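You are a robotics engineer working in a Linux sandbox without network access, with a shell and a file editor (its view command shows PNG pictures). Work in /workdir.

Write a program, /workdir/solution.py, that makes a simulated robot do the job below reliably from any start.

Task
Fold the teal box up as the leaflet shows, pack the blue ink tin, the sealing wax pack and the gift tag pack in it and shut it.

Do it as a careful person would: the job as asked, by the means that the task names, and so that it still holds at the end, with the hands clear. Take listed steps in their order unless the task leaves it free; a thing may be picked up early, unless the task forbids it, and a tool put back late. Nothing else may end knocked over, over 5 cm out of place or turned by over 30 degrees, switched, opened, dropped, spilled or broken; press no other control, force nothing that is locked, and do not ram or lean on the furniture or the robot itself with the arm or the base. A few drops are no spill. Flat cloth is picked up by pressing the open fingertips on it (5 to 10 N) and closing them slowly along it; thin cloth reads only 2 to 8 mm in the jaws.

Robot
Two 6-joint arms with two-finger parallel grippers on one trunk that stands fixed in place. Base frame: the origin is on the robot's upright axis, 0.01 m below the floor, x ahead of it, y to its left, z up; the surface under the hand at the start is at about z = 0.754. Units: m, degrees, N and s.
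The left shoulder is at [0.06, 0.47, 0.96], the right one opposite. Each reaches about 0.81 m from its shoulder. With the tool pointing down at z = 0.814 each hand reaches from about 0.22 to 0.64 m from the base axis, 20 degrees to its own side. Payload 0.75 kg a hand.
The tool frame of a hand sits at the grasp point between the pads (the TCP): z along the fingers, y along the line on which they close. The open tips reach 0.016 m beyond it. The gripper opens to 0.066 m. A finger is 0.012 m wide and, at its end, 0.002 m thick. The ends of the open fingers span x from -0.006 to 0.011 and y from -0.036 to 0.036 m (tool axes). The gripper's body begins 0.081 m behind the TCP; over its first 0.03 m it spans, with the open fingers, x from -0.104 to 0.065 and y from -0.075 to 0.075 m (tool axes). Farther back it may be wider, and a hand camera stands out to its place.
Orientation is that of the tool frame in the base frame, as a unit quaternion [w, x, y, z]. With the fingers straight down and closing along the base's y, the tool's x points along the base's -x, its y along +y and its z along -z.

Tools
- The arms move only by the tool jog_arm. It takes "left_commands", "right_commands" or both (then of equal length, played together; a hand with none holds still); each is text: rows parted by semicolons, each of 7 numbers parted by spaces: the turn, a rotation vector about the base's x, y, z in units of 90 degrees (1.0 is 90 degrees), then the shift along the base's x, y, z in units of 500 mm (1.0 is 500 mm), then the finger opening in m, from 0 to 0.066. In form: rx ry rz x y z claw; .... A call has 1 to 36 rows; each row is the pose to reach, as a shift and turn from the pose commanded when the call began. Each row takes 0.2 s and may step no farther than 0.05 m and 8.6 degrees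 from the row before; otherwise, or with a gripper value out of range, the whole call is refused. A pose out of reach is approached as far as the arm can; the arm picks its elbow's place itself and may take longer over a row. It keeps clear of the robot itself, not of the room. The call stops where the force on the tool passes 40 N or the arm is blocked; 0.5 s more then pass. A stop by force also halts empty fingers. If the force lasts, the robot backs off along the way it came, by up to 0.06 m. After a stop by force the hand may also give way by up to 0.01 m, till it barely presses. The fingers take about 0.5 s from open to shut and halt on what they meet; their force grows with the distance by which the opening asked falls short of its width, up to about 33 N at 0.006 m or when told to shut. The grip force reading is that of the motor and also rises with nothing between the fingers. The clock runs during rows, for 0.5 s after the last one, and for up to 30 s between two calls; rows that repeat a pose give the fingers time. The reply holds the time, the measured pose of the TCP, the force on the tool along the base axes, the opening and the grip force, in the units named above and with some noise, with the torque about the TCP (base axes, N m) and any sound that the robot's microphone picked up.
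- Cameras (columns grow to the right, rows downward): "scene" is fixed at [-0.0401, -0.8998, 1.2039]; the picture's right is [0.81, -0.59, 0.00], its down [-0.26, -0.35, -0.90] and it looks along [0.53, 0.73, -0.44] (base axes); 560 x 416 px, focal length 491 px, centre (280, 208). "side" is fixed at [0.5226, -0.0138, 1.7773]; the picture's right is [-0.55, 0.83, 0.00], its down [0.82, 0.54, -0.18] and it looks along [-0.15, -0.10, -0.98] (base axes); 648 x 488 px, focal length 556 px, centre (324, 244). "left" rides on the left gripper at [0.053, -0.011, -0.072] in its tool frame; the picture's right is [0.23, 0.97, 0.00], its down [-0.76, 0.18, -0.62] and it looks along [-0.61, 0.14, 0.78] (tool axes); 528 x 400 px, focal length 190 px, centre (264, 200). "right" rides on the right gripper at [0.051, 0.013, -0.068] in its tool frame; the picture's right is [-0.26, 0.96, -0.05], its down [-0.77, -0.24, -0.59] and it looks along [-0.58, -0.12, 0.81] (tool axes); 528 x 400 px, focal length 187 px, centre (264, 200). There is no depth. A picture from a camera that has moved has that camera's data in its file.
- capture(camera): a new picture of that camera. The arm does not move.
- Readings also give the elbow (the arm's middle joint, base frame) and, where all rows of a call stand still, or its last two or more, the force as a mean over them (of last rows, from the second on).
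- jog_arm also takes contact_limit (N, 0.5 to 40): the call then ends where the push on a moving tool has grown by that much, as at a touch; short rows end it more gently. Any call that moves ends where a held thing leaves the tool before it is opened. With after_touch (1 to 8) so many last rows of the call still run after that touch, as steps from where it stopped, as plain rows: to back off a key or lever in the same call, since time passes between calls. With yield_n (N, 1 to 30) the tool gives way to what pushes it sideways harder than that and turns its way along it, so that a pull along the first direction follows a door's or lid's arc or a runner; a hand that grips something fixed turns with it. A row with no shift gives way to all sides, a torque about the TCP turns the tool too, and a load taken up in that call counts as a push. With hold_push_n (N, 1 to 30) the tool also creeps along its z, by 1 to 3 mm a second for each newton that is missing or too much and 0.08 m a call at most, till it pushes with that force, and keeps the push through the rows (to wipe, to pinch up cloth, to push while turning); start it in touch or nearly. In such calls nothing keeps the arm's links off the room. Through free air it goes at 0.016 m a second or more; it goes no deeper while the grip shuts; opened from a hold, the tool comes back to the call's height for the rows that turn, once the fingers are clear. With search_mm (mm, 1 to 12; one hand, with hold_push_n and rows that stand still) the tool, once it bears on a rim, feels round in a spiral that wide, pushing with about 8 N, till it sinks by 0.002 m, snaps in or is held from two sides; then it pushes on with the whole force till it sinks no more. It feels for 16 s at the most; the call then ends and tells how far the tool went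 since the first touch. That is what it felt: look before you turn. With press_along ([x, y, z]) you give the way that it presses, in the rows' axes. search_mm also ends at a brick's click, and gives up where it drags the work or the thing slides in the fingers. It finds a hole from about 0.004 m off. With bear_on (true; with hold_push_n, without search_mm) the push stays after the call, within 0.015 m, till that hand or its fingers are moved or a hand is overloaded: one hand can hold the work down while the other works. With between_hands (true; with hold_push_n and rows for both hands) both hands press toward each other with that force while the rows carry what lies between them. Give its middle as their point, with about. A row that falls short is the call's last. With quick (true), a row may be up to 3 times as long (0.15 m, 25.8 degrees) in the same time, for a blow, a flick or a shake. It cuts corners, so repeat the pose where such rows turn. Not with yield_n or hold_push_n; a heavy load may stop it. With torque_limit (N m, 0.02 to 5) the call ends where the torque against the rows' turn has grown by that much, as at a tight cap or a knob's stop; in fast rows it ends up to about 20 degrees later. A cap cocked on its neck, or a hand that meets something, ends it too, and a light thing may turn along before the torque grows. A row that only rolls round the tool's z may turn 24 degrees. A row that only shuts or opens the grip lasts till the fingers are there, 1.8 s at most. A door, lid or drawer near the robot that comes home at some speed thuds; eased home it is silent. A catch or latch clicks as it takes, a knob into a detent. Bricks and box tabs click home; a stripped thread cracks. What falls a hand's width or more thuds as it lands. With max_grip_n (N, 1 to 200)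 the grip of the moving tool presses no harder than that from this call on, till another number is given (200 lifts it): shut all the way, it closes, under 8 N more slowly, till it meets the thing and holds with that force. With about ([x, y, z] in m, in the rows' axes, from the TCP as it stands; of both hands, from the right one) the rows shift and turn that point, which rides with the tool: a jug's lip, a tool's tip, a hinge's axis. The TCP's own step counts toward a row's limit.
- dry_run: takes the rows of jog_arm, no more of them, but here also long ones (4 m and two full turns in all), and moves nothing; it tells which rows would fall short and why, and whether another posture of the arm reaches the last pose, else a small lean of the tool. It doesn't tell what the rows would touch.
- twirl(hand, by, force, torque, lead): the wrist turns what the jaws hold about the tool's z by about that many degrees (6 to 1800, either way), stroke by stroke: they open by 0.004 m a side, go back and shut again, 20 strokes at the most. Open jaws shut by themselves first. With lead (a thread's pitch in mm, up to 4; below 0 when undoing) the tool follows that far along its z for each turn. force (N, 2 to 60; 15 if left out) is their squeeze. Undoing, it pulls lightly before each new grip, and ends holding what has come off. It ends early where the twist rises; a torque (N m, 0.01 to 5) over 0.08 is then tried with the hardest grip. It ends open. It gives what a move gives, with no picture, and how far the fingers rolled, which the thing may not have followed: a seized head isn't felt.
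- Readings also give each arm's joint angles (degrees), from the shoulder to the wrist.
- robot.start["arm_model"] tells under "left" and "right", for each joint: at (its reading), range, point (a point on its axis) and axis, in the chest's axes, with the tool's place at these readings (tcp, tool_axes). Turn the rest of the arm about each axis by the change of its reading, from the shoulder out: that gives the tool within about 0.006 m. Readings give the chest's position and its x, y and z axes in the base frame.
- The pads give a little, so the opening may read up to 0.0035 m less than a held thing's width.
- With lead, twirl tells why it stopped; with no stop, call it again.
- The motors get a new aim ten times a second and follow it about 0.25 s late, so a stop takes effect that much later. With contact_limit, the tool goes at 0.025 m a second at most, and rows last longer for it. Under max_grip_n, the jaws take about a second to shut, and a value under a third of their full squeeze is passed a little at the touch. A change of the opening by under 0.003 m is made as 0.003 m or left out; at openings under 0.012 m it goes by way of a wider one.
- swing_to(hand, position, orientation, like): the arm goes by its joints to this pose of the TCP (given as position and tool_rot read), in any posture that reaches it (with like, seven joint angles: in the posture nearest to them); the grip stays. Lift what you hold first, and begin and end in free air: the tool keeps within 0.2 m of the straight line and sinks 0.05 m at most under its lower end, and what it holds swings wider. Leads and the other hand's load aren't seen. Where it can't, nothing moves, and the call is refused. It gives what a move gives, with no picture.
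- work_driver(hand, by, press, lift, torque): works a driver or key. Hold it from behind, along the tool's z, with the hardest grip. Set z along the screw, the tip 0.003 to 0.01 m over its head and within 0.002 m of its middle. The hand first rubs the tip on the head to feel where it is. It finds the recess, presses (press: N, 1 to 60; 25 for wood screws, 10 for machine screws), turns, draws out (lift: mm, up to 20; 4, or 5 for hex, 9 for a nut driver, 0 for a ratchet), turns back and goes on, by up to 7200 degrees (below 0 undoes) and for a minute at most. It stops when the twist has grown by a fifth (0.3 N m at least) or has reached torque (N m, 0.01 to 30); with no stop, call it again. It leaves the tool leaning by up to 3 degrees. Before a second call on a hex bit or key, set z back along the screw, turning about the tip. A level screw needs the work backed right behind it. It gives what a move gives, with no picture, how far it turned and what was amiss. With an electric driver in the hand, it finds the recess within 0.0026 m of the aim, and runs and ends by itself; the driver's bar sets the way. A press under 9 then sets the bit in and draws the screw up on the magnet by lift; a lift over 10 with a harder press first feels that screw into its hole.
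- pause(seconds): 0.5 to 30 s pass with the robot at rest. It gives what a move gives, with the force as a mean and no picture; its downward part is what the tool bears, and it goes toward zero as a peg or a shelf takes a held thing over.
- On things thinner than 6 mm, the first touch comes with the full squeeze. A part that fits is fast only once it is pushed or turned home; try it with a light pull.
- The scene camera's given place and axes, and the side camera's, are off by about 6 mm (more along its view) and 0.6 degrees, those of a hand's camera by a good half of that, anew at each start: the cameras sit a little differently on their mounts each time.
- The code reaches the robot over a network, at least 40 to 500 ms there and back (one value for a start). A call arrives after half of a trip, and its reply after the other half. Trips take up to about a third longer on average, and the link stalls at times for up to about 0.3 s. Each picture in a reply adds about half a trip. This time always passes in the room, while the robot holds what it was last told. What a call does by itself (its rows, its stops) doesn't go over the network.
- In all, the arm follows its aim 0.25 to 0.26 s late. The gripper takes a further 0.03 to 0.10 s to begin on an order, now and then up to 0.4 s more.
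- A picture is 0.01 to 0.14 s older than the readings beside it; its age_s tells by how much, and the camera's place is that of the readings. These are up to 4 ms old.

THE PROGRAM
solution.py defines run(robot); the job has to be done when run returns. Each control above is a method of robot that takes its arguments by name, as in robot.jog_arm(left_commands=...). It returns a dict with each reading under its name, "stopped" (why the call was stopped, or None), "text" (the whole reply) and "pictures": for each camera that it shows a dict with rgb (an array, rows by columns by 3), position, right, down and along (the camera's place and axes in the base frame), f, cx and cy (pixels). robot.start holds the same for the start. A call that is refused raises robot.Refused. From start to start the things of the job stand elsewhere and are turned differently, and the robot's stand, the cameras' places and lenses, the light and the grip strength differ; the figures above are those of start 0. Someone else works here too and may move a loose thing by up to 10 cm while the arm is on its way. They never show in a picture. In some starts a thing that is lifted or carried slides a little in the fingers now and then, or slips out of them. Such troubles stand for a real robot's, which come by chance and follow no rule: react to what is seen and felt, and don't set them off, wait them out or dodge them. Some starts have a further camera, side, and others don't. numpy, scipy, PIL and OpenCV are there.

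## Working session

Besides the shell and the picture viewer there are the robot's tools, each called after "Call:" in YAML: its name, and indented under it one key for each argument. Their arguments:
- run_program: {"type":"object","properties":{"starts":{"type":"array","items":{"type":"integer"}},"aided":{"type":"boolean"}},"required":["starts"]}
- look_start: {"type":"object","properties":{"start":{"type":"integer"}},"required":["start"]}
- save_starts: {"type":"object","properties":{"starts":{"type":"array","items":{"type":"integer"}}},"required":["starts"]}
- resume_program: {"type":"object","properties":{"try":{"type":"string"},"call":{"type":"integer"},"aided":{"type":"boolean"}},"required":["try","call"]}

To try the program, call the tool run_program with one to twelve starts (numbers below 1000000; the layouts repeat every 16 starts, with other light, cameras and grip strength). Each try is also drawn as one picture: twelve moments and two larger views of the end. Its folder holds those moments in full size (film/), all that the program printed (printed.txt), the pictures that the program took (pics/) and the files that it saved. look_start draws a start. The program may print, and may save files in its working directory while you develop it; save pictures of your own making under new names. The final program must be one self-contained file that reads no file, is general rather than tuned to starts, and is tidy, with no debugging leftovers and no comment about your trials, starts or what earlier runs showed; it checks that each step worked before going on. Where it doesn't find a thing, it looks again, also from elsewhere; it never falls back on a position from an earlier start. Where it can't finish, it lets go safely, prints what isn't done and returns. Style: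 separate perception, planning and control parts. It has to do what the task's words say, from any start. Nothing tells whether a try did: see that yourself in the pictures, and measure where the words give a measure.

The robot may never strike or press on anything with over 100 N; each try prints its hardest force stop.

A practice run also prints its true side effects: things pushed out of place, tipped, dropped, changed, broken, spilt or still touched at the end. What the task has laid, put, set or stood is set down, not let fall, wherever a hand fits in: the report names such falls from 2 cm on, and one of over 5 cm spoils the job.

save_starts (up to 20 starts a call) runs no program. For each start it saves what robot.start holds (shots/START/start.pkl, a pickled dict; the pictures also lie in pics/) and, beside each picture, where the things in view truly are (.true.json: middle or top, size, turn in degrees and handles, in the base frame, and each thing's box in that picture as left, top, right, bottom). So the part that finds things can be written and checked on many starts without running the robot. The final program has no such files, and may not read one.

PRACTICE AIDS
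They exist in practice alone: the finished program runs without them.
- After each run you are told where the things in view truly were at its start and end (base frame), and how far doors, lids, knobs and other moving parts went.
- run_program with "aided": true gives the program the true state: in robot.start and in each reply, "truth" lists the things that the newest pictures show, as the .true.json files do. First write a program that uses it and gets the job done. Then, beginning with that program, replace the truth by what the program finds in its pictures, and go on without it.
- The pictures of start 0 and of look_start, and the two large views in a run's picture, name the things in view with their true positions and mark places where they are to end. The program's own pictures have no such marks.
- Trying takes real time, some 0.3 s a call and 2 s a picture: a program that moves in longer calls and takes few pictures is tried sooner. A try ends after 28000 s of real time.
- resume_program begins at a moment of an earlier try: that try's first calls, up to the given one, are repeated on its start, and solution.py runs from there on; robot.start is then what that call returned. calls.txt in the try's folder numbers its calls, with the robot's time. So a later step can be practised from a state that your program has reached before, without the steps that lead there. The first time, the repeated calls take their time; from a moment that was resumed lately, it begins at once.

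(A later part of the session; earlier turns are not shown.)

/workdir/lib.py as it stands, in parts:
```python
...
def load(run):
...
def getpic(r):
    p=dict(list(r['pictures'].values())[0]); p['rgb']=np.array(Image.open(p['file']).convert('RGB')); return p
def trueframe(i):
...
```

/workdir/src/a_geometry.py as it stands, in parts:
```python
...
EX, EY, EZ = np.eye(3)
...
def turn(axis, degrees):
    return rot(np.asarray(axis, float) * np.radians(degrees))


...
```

Call:
resume_program:
  try: "045_start1"
  call: 519
  aided: true

```text
start 1: the program ran to its end; ended at 925 s after 37 calls; force stops 0; side effects: none; picture: runs/048_start1/film.png
truly, at the start (base frame, m): teal box middle [0.333, -0.059, 0.753], turned -173.0 degrees; blue ink tin middle [0.344, 0.212, 0.765], turned 32.0 degrees; teal box inside top [0.333, -0.061, 0.755], turned -173.0 degrees; sealing wax pack middle [0.328, 0.29, 0.766], turned -6.0 degrees; gift tag pack middle [0.337, 0.364, 0.764], turned 171.0 degrees; teal box front wall middle [0.32, 0.048, 0.753], turned to -0.0 degrees (shut 90.0, open 0.0); teal box wall top middle [0.317, 0.078, 0.753], turned to -0.0 degrees (shut 90.0, open 0.0); teal box left front ear middle [0.44, 0.062, 0.753], turned to -0.0 degrees (shut 90.0, open 0.0); teal box inner wall middle [0.313, 0.107, 0.753], turned to -0.0 degrees (shut 90.0, open 0.0); teal box left side middle [0.453, -0.045, 0.753], turned to 0.0 degrees (shut 90.0, open 0.0); teal box right front ear middle [0.201, 0.033, 0.753], turned to -0.0 degrees (shut 90.0, open 0.0); teal box right side middle [0.213, -0.073, 0.753], turned to 0.0 degrees (shut 90.0, open 0.0); teal box back wall middle [0.346, -0.167, 0.753], turned to -0.0 degrees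 (shut 90.0, open 0.0); teal box left back ear middle [0.465, -0.152, 0.753], turned to 0.0 degrees (shut 90.0, open 0.0); teal box right back ear middle [0.226, -0.18, 0.753], turned to 0.0 degrees (shut 90.0, open 0.0); picking tray middle [0.342, 0.292, 0.758], turned -7.0 degrees
truly, at the end (base frame, m): teal box middle [0.334, -0.101, 0.753], turned 177.0 degrees; blue ink tin middle [0.344, 0.212, 0.765], turned 32.0 degrees; sealing wax pack middle [0.328, 0.29, 0.766], turned -6.0 degrees; gift tag pack middle [0.337, 0.364, 0.764], turned 171.0 degrees; teal box wall top middle [0.337, -0.022, 0.806], turned to 88.0 degrees (shut 90.0, open 0.0); teal box lid middle [0.333, -0.109, 0.815], turned to 86.1 degrees (shut 90.0, open 0.0); teal box lid flap middle [0.337, -0.031, 0.802], turned to 91.6 degrees (shut 90.0, open 0.0); teal box front wall middle [0.338, -0.019, 0.78], turned to 89.5 degrees (shut 90.0, open 0.0); teal box inner wall middle [0.337, -0.026, 0.78], turned to 91.2 degrees (shut 90.0, open 0.0); teal box back wall middle [0.33, -0.184, 0.78], turned to 87.1 degrees (shut 90.0, open 0.0); teal box right lid wing middle [0.246, -0.099, 0.795], turned to 94.7 degrees (shut 90.0, open 0.0); teal box right side middle [0.24, -0.096, 0.78], turned to 89.5 degrees (shut 90.0, open 0.0); teal box left side middle [0.428, -0.105, 0.78], turned to 90.3 degrees (shut 90.0, open 0.0); picking tray middle [0.342, 0.292, 0.758], turned -7.0 degrees; box leaflet middle [0.674, -0.043, 0.884], turned -74.0 degrees
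truly, parts that move: teal box front wall turns from 90 (shut) to 0 (open) degrees: -0 at the start, -0 to 89.5 on the way, 89.5 at the end; teal box wall top turns from 90 (shut) to 0 (open) degrees: -0 at the start, -0 to 88.1 on the way, 88 at the end; teal box left front ear turns from 90 (shut) to 0 (open) degrees: -0 at the start, -0 to -0 on the way, -0 at the end; teal box inner wall turns from 90 (shut) to 0 (open) degrees: -0 at the start, -0 to 91.2 on the way, 91.2 at the end; teal box left side turns from 90 (shut) to 0 (open) degrees: 0 at the start, 0 to 90.3 on the way, 90.3 at the end; teal box right front ear turns from 90 (shut) to 0 (open) degrees: -0 at the start, -0 to -0 on the way, -0 at the end; teal box right side turns from 90 (shut) to 0 (open) degrees: 0 at the start, 0 to 89.5 on the way, 89.5 at the end; teal box back wall turns from 90 (shut) to 0 (open) degrees: -0 at the start, -0 to 90.5 on the way, 87.1 at the end
520  LS=90 RS=89 LBE=90 RBE=91 FW=90 WT=88 IW=91 BW=90 LID=45 RW=95 FL=88 | box 0 1 -0.2  | r e 3 -0 1 w49 g0 F -4 -5 1 | l e -0 -4 5 w2 g33 F -1 1 13
523 free  | box 1 5 -0.0  | r e 3 0 2 w48 g0 F -3 -4 0 | l e 0 1 -0 w20 g0 F 6 -5 -3
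527 bent LID=40 LW=97 FL=34 | box 0 9 -1.2  | r e 3 1 3 w48 g0 F -3 -3 2 | l e 1 1 0 w51 g0 F 2 -2 -5
530 rest FL=63 | box 0 3 0.5  | r e 3 1 3 w48 g0 F -2 -3 1 | l e 1 -1 2 w51 g0 F 1 1 -3
533 66 LID=66 | box -0 0 0.0  | r e 2 2 2 w48 g0 F -3 -5 2 | l e 1 -1 1 w51 g0 F -0 1 -5
MARK 66 call 534 t 871.4
535 85 BW 90.4 LID 66.4 FL 86.6 W 97.4 94.7 FL=87 | box 0 -0 -0.4  | r e 2 2 2 w48 g0 F -3 -5 3 | l e 2 0 -1 w51 g0 F -3 5 1
538 tuck LID=65 FL=94 | box 1 2 -0.6  | r e 3 3 5 w49 g0 F -2 -5 8 | l e 3 10 -13 w51 g0 F -2 6 -8
539 78 BW 90.5 LID 78.2 FL 104.5 W 97.4 94.7 LID=78 FL=104 | box 3 2 -0.6  | r e 5 1 4 w48 g1 F -1 -2 3 | l e 5 6 -6 w51 g0 F 2 -0 2
542 away FL=97 | box 3 2 -0.6  | r e 5 1 4 w48 g0 F -0 -2 4 | l e 1 0 0 w51 g0 F 5 -5 -3
MARK tuck call 543 t 882.4
544 r 83 BW 90.5 LID 83.4 FL 95.3 W 97.4 94.7 LID=83 FL=95 | box -0 1 -0.1  | r e 2 0 2 w49 g0 F -3 -5 3 | l e 1 0 0 w51 g0 F 5 -4 -4
545 r 88 BW 90.3 LID 88.6 FL 91.5 W 97.4 94.7 LID=89 FL=92 | box 1 2 -0.4  | r e 3 2 3 w48 g0 F -0 -1 3 | l e 1 0 0 w51 g0 F 5 -5 -3
546 r 90 BW 90.4 LID 91.1 FL 89.2 W 97.4 94.7 LID=91 FL=89 | box 1 2 -0.4  | r e 3 2 3 w48 g0 F 1 0 4 | l e 1 0 0 w51 g0 F 4 -5 -4
547 r 90 BW 89.7 LID 92.8 FL 87.3 W 97.4 94.7 LID=93 FL=87 | box -0 1 -0.4  | r e 1 0 0 w48 g0 F 0 -1 12 | l e 1 0 0 w51 g0 F 4 -5 -3
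548 off BW 87.1 LID 86.1 FL 91.6 W 97.4 94.7 BW=87 LID=86 FL=92 | box -0 1 -0.4  | r e -1 1 -1 w48 g0 F 5 5 -1 | l e 1 0 0 w51 g0 F 5 -5 -3
549 wait BW 87.1 LID 86.1 FL 91.6 W 97.4 94.7  | box -0 1 -0.4  | r e -1 1 0 w48 g0 F 3 4 -3 | l e 1 0 0 w51 g0 F 5 -4 -4
550 wait BW 87.1 LID 86.1 FL 91.6 W 97.4 94.7  | box -0 1 -0.4  | r e -1 1 0 w48 g0 F 4 5 -1 | l e 1 0 0 w51 g0 F 4 -5 -3
551 wait BW 87.1 LID 86.1 FL 91.6 W 97.4 94.7  | box -0 1 -0.4  | r e -1 1 0 w48 g0 F 4 5 -2 | l e 1 0 0 w51 g0 F 4 -5 -4
555 end  | box -0 1 -0.4  | r e -1 1 0 w48 g0 F 4 5 -2 | l e 1 0 0 w51 g0 F 5 -4 -4
MARK end call 556 t 925.3
```

```bash
cd /workdir
ls tmp; cat tmp/flat.py tmp/ba2.py tmp/fing.py; python3 - <<'E'
import json,glob
for f in glob.glob('shots/13/pics/*scene.true.json'):
    for t in json.load(open(f))['things']:
        if 'teal' not in t['name']: print(t)
E
```

```text
all_left.png
all_right.png
all_scene.png
all_side.png
ba.py
ba2.py
cal.pkl
calx.pkl
fing.py
fit_1_left.png
fit_1_right.png
fit_6_left.png
fit_6_right.png
flat.py
fr.py
g.py
geo.py
kp.py
kp2.py
leaf.png
m.png
mounts.pkl
o2.py
ortho.png
ortho.py
t.py
from lib import *
half=[(0,191.8),(35,191.8),(38,194.3),(65,194.3),(68,191.8),(87.5,191.8),(90.8,141.3),(91,135),None,(97,137.3),(135,137.3),(144.3,120),(145.5,78.3),(146.5,78),(146.5,-78),(145.5,-78.3),(144.3,-120),(135,-137.3),(97,-137.3),None,(94,-141),(107,-149.5),(120,-164),(129,-179),(133.5,-190),(133.5,-263),(92,-279),None,(83,-289),(73,-332),(0,-332),None,(33,78.3),(33,72.3),(70,72.3),(70,78.3),(33,78.3)]
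PTS=[];NRM=[];SEG=[]
for k,(a,b) in enumerate(zip(half[:-1],half[1:])):
    if a is None or b is None: continue
    a=np.array(a);b=np.array(b);l=np.linalg.norm(b-a)
    if l<5: continue
    d=(b-a)/l; n=np.array([-d[1],d[0]]); m=max(1,int(l/4))
    for s in (np.arange(m)+.5)/m:
        for sx in (1,-1):
            p=a+(b-a)*s; PTS.append([p[0]*sx/1000,p[1]/1000,0.003]);NRM.append([n[0]*sx,n[1],0]);SEG.append(k)
PTS=np.array(PTS);NRM=np.array(NRM);SEG=np.array(SEG)
def campose(p):
    R=np.array([p['right'],p['down'],p['along']]).T; u,_,v=np.linalg.svd(R); return pose(u@v,p['position'])
def proj(p,C,P):
    Q=apply(inverse(C),P); z=np.maximum(Q[:,2],1e-3)
    return np.stack([p['cx']-.5+p['f']*Q[:,0]/z,p['cy']-.5+p['f']*Q[:,1]/z],1)
def samp(im,uv): return cv2.remap(im,uv[...,0].astype('f4'),uv[...,1].astype('f4'),cv2.INTER_LINEAR,borderValue=0)
def fit(p,C0,dark,draw=None):
    rgb=cv2.GaussianBlur(p['rgb'].astype('f4'),(0,0),0.7)+4
    t=(rgb[...,1]+rgb[...,2]-2*rgb[...,0])/rgb.sum(2)
    valid=(~dark).astype('f4')
    x=np.zeros(6); mk=lambda x: C0@pose(rot(x[:3]),x[3:])
    for rad in (30,20,12,6,3,3):
        C=mk(x); uv=proj(p,C,PTS); tg=proj(p,C,PTS+np.cross(NRM,EZ)*1e-3)-uv; n=np.stack([tg[:,1],-tg[:,0]],1); n/=np.linalg.norm(n,axis=1)[:,None]+1e-9
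        sc=((proj(p,C,PTS+NRM*1e-3)-uv)*n).sum(1); n*=np.sign(sc)[:,None]
        s=np.arange(-rad-2,rad+2.1,0.5); L=uv[:,None]+n[:,None]*s[None,:,None]
        v=samp(t,L); ok=samp(valid,L)>0.99
        g=(v[:,:-6]-v[:,6:])*(ok[:,:-6]&ok[:,6:]); s=s[3:-3]
        k=np.argmax(g*np.exp(-.5*(s/rad)**2),1).clip(1,len(s)-2); i=np.arange(len(k))
        a,b,c=g[i,k-1],g[i,k],g[i,k+1]; off=s[k]+0.5*np.clip((a-c)/(2*(a-2*b+c)-1e-9),-1,1)
        m=(b>0.1)&(a>0)&(c>0)&ok[:,ok.shape[1]//2]
        tgt=(uv+n*off[:,None])[m]
        f=lambda x: np.concatenate([((proj(p,mk(x),PTS[m])-tgt)*n[m]).sum(1)/(rad/6),x[:3]/0.08,x[3:]/0.01])
        sol=least_squares(f,x,loss='cauchy'); x=sol.x
    C=mk(x); res=((proj(p,C,PTS[m])-tgt)*n[m]).sum(1)
    if draw is not None:
        im=cv2.resize(p['rgb'],None,fx=2,fy=2,interpolation=cv2.INTER_CUBIC)
        for u,o in zip(proj(p,C,PTS),m):
            if abs(u).max()<2000: cv2.circle(im,(int(u[0]*2+1),int(u[1]*2+1)),1,(255,0,0) if o else (255,255,0),-1)
        draw.append(im)
    return C,dict(m=m,res=res,tgt=tgt,n=n[m],H=sol.jac.T@sol.jac,sc=np.abs(sc[m]))
if __name__=='__main__':
  out={}
  for run,i in (('003_start1',1),('003_start6',6)):
    L=load(run);B,_=trueframe(i)
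    for h in ('left','right'):
        K=Kinematics(L[0][3]['arm_model'][h]); D=[];rec=[]
        pics=[(L[k-1],getpic(l[3])) for k,l in enumerate(L) if l[1]=='capture' and l[2]['camera']==h][:30]
        mx=np.percentile([p['rgb'].max(2) for _,p in pics],75,axis=0); dark=cv2.dilate((mx<75).astype('u1'),np.ones((7,7)))>0
        for l,p in pics:
            C0=inverse(B)@campose(p); C,inf=fit(p,C0,dark,D)
            T0=meas(l[3],h); T=B@C@inverse(campose(p))@T0
            q=K.inverse(T0)[0]
            rec.append(dict(q=q,qc=K.inverse(l[4][h])[0],T0=T0,T=T,mount=inverse(T0)@campose(p),C=C,p={k:v for k,v in p.items() if k!='rgb'},**inf))
            if len(rec)<9: print(h,inf['m'].sum(),'%.2f'%np.median(abs(inf['res'])),(T-T0)[:3,3]*1000,np.degrees(rotvec(T[:3,:3]@T0[:3,:3].T)),'dq',np.degrees(K.inverse(T)[0]-q))
        out[i,h]=(K,B,rec)
        Image.fromarray(np.vstack([np.hstack(D[k:k+2]) for k in (0,2)])).save(f'tmp/fit_{i}_{h}.png')
  pickle.dump(out,open('tmp/cal.pkl','wb'))
from flat import *
out=pickle.load(open('tmp/cal.pkl','rb')); X=pickle.load(open('tmp/mounts.pkl','rb'))
adj={(97,137.3):.5,(135,-137.3):.8,(38,194.3):.47,(33,78.3):.73,(33,72.3):.32,(70,72.3):.79,(70,78.3):1.29,(94,-141):.87,(107,-149.5):.5,(145.5,-78.3):-.4,(144.3,120):-.3}
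for k,a in enumerate(half[:-1]):
    if a in adj: PTS[SEG==k]+=NRM[SEG==k]*adj[a]/1000
cal={}
for key,(K,B,rec) in out.items():
    Bi=inverse(B); m0=X[key[0]*2+(key[1]=='right')]
    for r in rec:
        T,P,A=K.chain(r['q']); c=apply(T,[0,0,-0.1]); r['g']=np.array([np.cross(c-P[j],-EZ)@A[j] for j in range(6)])
    def res(x):
        o=[]
        for r in rec:
            C=Bi@pose(None,x[12:15]+K.shoulder)@pose(rot([x[15],x[16],0]))@pose(None,-K.shoulder)@K.forward(r['q']+x[:6]+np.r_[0,x[17:21],0]*r['g'])@r['mount']@pose(rot(x[6:9]),x[9:12])
            o.append(((proj(r['p'],C,PTS[r['m']])-r['tgt'])*r['n']).sum(1))
        return np.concatenate(o)
    def f(x):
        e=res(x)/0.3; e=np.sign(e)*np.sqrt(np.log1p(e*e))*0.3
        return np.r_[e,x[:6]/.04,(x[6:12]-m0)/[.002,.002,.002,.0002,.0002,.0004],x[12:15]/.004,x[15:17]/.005,x[17:21]/.05]
    s=least_squares(f,np.zeros(21),x_scale=0.01,max_nfev=60);x=s.x
    print(key,'med %.3f'%np.median(abs(res(x))),'off',np.degrees(x[:6]),'dm',(x[6:12]-m0)*1000,'base',x[12:15]*1000,np.degrees(x[15:17]),'sag deg/m',np.degrees(x[17:21]))
    cal[key]=x
    E=np.degrees([r['q']-r['qc'] for r in rec]); G=np.array([r['g'] for r in rec])
pickle.dump(cal,open('tmp/calx.pkl','wb'))
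from flat import *
D=[]
for i in range(16):
    d=pickle.load(open(f'shots/{i}/start.pkl','rb'))
    for h in ('left','right'):
        p=d['pictures'][h]; D.append([len(D),p,inverse(meas(d,h))@campose(p),0.066])
# shut fingers, start 1 right
for n in ():
    p=dict(D[3][1]); p['rgb']=np.array(Image.open(f'runs/002_start1/pics/{n}_right.png')); D.append([3,p,D[3][2],0.0])
G0=np.array([[-3,0],[9,0],[9,2],[-3,2],[-19,3.3],[19.5,3.3],[19.5,19],[-19,19]],float).ravel()
def verts(G,w,s):
    G=G.reshape(8,2); return np.c_[G[:,0],s*(G[:,1]+w*500),[16]*4+[-24]*4]/1000
EDG=[(0,1),(1,2),(2,3),(3,0),(0,4),(1,5),(2,6),(3,7)]
G=G0.copy(); X=np.zeros((32,6))
for rad in (12,8,5,3,2,2):
    obs=[]
    for k,p,M,w in D:
        C=M@pose(rot(X[k,:3]),X[k,3:]); g=cv2.GaussianBlur(p['rgb'].astype('f4').mean(2),(0,0),0.6)
        o=[]
        for s in (1,-1):
            uv=proj(p,C,verts(G,w,s)); hull=cv2.convexHull(uv.astype('f4'),returnPoints=False).ravel()
            for a,b in zip(hull,np.roll(hull,-1)):
                if (a,b) not in EDG and (b,a) not in EDG: continue
                if w==0 and min(a,b) in (0,1) and max(a,b) in (1,4,5): continue
                l=np.linalg.norm(uv[b]-uv[a]); t=(uv[b]-uv[a])/l; n=np.array([t[1],-t[0]]); n*=np.sign(n@(uv[a]-uv.mean(0)))
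                m=int(min(12,l/2))
                for f in (np.arange(m)+.5)/m:
                    V=verts(G,w,s); u=proj(p,C,(V[a]*(1-f)+V[b]*f)[None])[0]
                    ss=np.arange(-rad-1,rad+1.1,.5); v=samp(g,(u+n*ss[:,None])[None])[0]
                    gr=(v[4:]-v[:-4])*(v[:-4]<75); j=np.argmax(gr[1:-1])+1
                    if gr[j]<20: continue
                    gr=v[4:]-v[:-4]
                    off=ss[2+j]+.5*np.clip((gr[j-1]-gr[j+1])/(2*(gr[j-1]-2*gr[j]+gr[j+1])-1e-9),-1,1)
                    o.append((s,a,b,f,*(u+n*off),*n))
        obs.append(np.array(o))
    def res(x,parts=False):
        G=x[:16]; X=x[16:].reshape(32,6); out=[]
        for (k,p,M,w),o in zip(D,obs):
            V=verts(G,w,1); P=V[o[:,1].astype(int)]*(1-o[:,3:4])+V[o[:,2].astype(int)]*o[:,3:4]; P[:,1]*=o[:,0]
            out.append(((proj(p,M@pose(rot(X[k,:3]),X[k,3:]),P)-o[:,4:6])*o[:,6:8]).sum(1))
        if parts: return out
        e=np.concatenate(out)/(rad/5); e=np.sign(e)*np.sqrt(np.log1p(e*e))
        return np.concatenate([e,(X/[.005,.005,.005,.002,.002,.005]).ravel(),(G-G0)/2,(X[[2,3,12,13],5]-[.0093,-.0041,.0012,.0019])/.0002])
    s=least_squares(res,np.r_[G,X.ravel()],x_scale=np.r_[np.ones(16),np.ones(192)*.002],max_nfev=8); G=s.x[:16];X=s.x[16:].reshape(32,6)
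    print(rad,np.median(abs(np.concatenate(res(s.x,True)))),G.reshape(8,2).round(1).tolist())
print('mean',X.mean(0)*1000,'std',X.std(0)*1000); print(X[[2,3,12,13]]*1000)
ims=[]
for k,p,M,w in [D[i] for i in (2,3,12,13)]:
    im=cv2.resize((255*(p['rgb']/255.)**0.6).astype('u1'),None,fx=3,fy=3,interpolation=cv2.INTER_CUBIC)
    for s in (1,-1):
        uv=proj(p,M@pose(rot(X[k,:3]),X[k,3:]),verts(G,w,s))*3+1
        for a,b in EDG: cv2.line(im,tuple(uv[a].astype(int)),tuple(uv[b].astype(int)),(255,0,0))
    ims.append(im[400:850,400:1200])
Image.fromarray(np.vstack([np.hstack(ims[:2]),np.hstack(ims[2:])])).save('tmp/m.png')
pickle.dump(X,open('tmp/mounts.pkl','wb'))
{'name': 'blue ink tin', 'centre': [0.447, 0.282, 0.766], 'size': [0.066, 0.046, 0.018], 'yaw': -120.0, 'tilt': 0, 'foot_top_z': [0.757, 0.775], 'box': [105, 295, 163, 333]}
{'name': 'sealing wax pack', 'centre': [0.374, 0.307, 0.767], 'size': [0.092, 0.028, 0.019], 'yaw': -139.0, 'tilt': 0, 'foot_top_z': [0.757, 0.776], 'box': [138, 310, 212, 350]}
{'name': 'gift tag pack', 'centre': [0.291, 0.353, 0.766], 'size': [0.08, 0.046, 0.018], 'yaw': -3.0, 'tilt': 0, 'foot_top_z': [0.757, 0.775], 'box': [185, 338, 260, 382]}
{'name': 'dish soap', 'centre': [0.537, 0.461, 0.865], 'size': [0.078, 0.05, 0.225], 'yaw': 168.0, 'tilt': 0, 'foot_top_z': [0.753, 0.978], 'box': [0, 286, 23, 407]}
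{'name': 'picking tray', 'centre': [0.364, 0.313, 0.759], 'size': [0.155, 0.272, 0.013], 'yaw': 62.0, 'tilt': 0, 'foot_top_z': [0.753, 0.766], 'box': [77, 282, 293, 416]}
```

```bash
cd /workdir && cat > tmp/lay.py <<'E'
from lib import *
ims=[]
for i in range(16):
    B,T=trueframe(i); d=pickle.load(open(f'shots/{i}/start.pkl','rb'))
    # ortho of the scene picture on the table plane: x up, y left
    S=300; xs=0.95-np.arange(285)/S; ys=0.7-np.arange(400)/S
    P=np.stack(np.broadcast_arrays(xs[:,None],ys[None,:],B[2,3]),-1)
    p=d['pictures']['scene']; Q=(P-p['position'])@np.array([p['right'],p['down'],p['along']]).T
    im=cv2.remap(p['rgb'],(p['cx']+p['f']*Q[...,0]/Q[...,2]).astype('f4'),(p['cy']+p['f']*Q[...,1]/Q[...,2]).astype('f4'),1)
    px=lambda P:np.int32(np.c_[(0.7-P[:,1])*S,(0.95-P[:,0])*S])
    for n,t in T.items():
        if 'size' in t and n not in('inside',) and 'now' not in t:
            c=np.array([[1,1],[1,-1],[-1,-1],[-1,1]])*np.array(t['size'][:2])/2@turn(EZ,t.get('yaw',0))[:2,:2].T+t['centre'][:2]
            cv2.polylines(im,[px(c)],1,(255,255,0))
    for h,s in (('left',.47),('right',-.47)): cv2.circle(im,px(np.array([[.06,s]]))[0],int(.598*S),(255,0,0))
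    cv2.putText(im,f'{i} {B[0,3]:.2f} {B[1,3]:.2f} {np.degrees(np.arctan2(B[1,0],B[0,0])):.0f} {"S" if "side" in d["pictures"] else ""}',(3,14),0,.5,(255,255,0)); ims.append(im)
    print(i,[(n,t['centre'],t['size'],t['yaw']) for n,t in T.items() if 'size' in t and 'now' not in t and n not in ('teal box','inside','blue ink tin','sealing wax pack','gift tag pack','picking tray')][:2], np.round(p['position'],2))
Image.fromarray(np.vstack([np.hstack(ims[k:k+4]) for k in range(0,16,4)])).save('tmp/m.png')
E
./py tmp/lay.py
```

```text
0 [] [-0.04 -0.9   1.2 ]
1 [] [ 0.23 -1.22  1.22]
2 [] [0.23 0.75 1.16]
3 [('desk calendar', [0.648, 0.422, 0.83], [0.16, 0.05, 0.19], 118.0)] [ 0.05 -0.9   1.04]
4 [] [0.08 0.64 1.22]
5 [] [ 0.68 -0.72  1.07]
6 [('box leaflet', [0.61, -0.037, 0.878], [0.42, 0.193, 0.265], -98.0)] [-0.02  0.84  1.17]
7 [] [ 0.12 -0.95  1.07]
8 [] [ 0.11 -0.85  1.28]
9 [] [ 0.03 -0.83  1.14]
10 [] [ 0.09 -1.33  1.27]
11 [('box leaflet', [0.573, -0.361, 0.872], [0.42, 0.193, 0.265], -87.0)] [ 0.17 -0.96  1.25]
12 [('brewer water tank', [0.742, 0.416, 0.843], [0.1, 0.095, 0.2], 54.0)] [ 0.18 -1.14  1.39]
13 [('dish soap', [0.537, 0.461, 0.865], [0.078, 0.05, 0.225], 168.0)] [0.08 0.9  1.19]
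14 [] [-0.18  0.51  1.24]
15 [('brewer water tank', [0.722, 0.244, 0.852], [0.1, 0.095, 0.2], -68.0)] [0.31 0.81 1.16]
```

View /workdir/tmp/m.png

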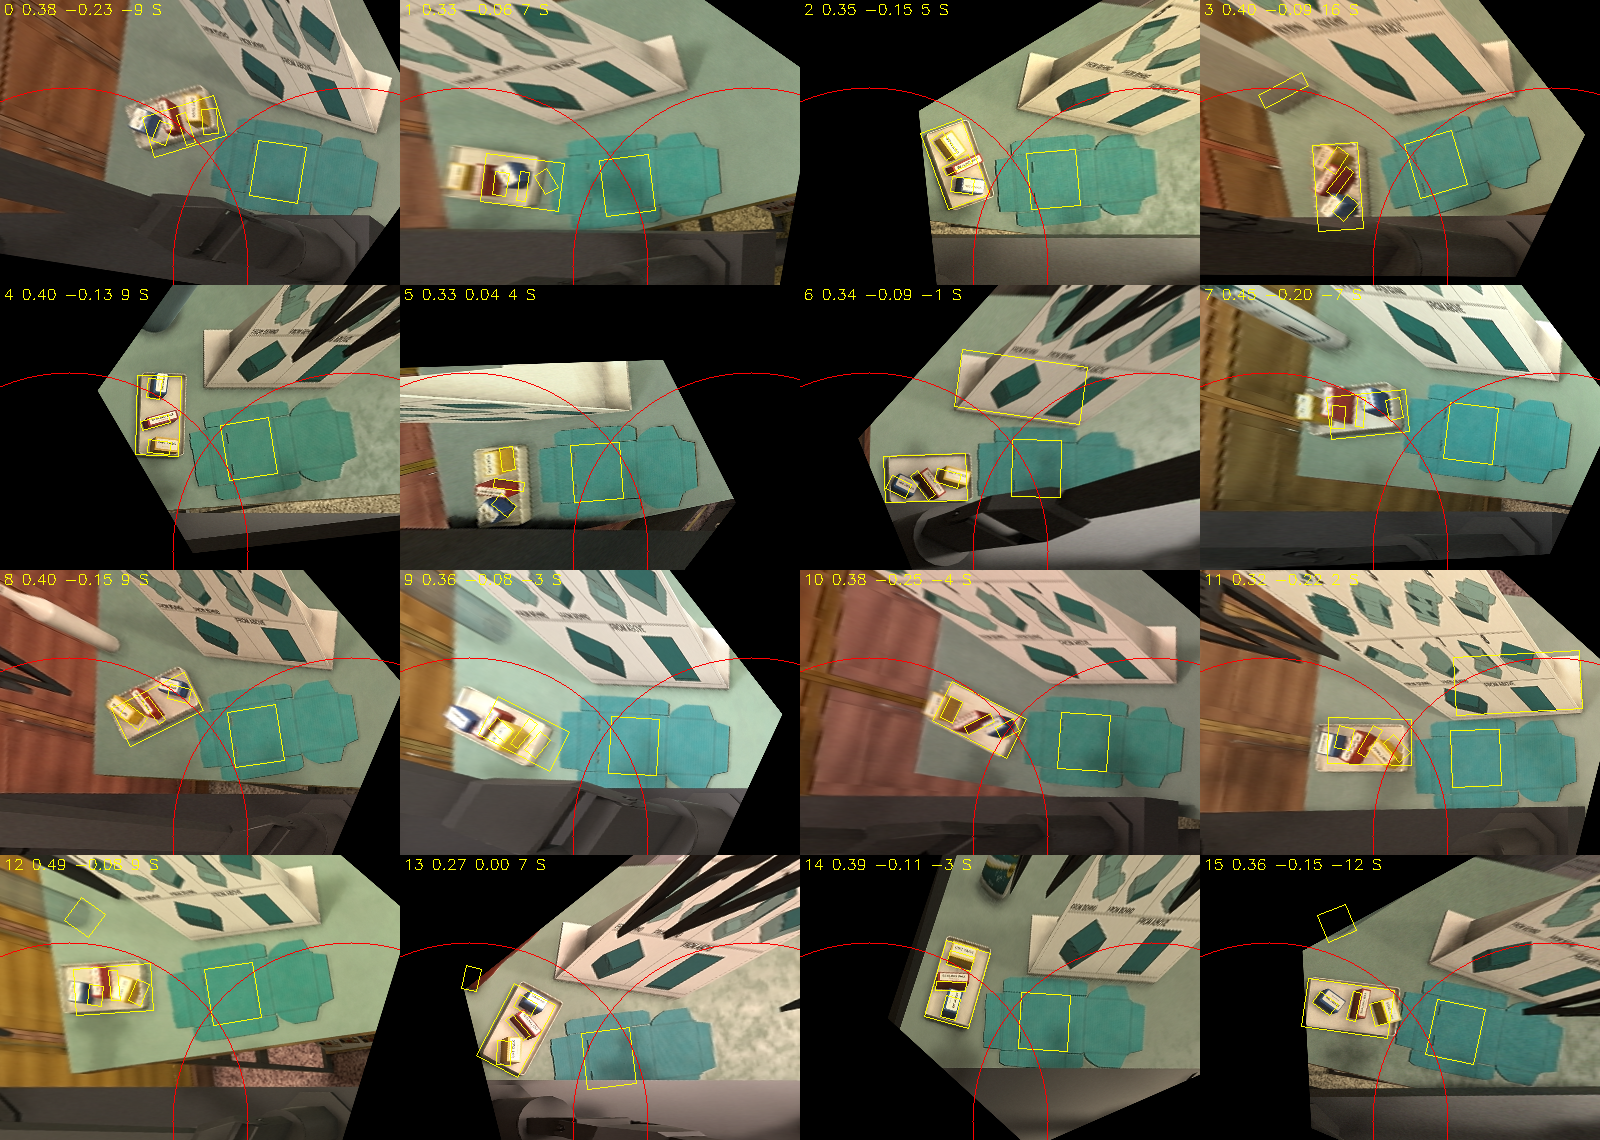

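```bash
cd /workdir
cat > tmp/tv.py <<'E'
from lib import *
ims=[]
for run,idx in (('029_start1',[1,5,-1]),('032_start1',[-1]),('042_start1',[-1]),('048_start1',[-1]),('003_start6',[0,3,35])):
    L=[l for l in load(run) if l[1]=='capture' and l[2]['camera'] in('left','right')]
    for i in idx:
        im=getpic(L[i][3])['rgb']; c=cv2.GaussianBlur(im.astype('f4'),(0,0),.7)+4
        t=(c[...,1]+c[...,2]-2*c[...,0])/c.sum(2)
        a=cv2.applyColorMap(np.clip((t+.5)*170,0,255).astype('u1'),cv2.COLORMAP_TURBO)[...,::-1]
        ims.append(cv2.resize(np.vstack([im,a]),None,fx=.6,fy=.6,interpolation=cv2.INTER_AREA))
ims.append(ims[0]*0)
Image.fromarray(np.vstack([np.hstack(ims[:5]),np.hstack(ims[5:])])).save('tmp/m.png')
d=pickle.load(open('shots/1/start.pkl','rb')); print({k:v for k,v in d['pictures']['left'].items() if k!='rgb'}, d['left_tool_rot']); print(d['arm_model']['left']['range'])
E
./py tmp/tv.py; grep -l dry_run exp/*.py; grep -h -A3 dry_run exp/*.py | head -30
```

```text
{'position': array([0.31, 0.31, 1.14]), 'right': array([-0.28,  0.96, -0.06]), 'down': array([0.76, 0.26, 0.6 ]), 'along': array([ 0.59,  0.12, -0.8 ]), 'f': 160.3, 'cx': 264.0, 'cy': 200.0, 'age_s': 0.051} [-0.009, 0.002, 1.0, 0.004]
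[[-175.0, 175.0], [-104.0, 70.0], [0.0, 0.0], [2.0, 178.0], [-175.0, 175.0], [-105.0, 126.0], [-175.0, 175.0]]
exp/e14.py
        r=d.robot.dry_run(**{arm.name+'_commands':'; '.join(H.row(arm,m.tip@inverse(TIP),m.width) for m in ms)}); d.txt=r['text']; return 'would meet' not in r['text'] and 'short by' not in r['text']
    def bis(arm,f,good,bad):
        for k in range(7):
            m=(good+bad)/2
```

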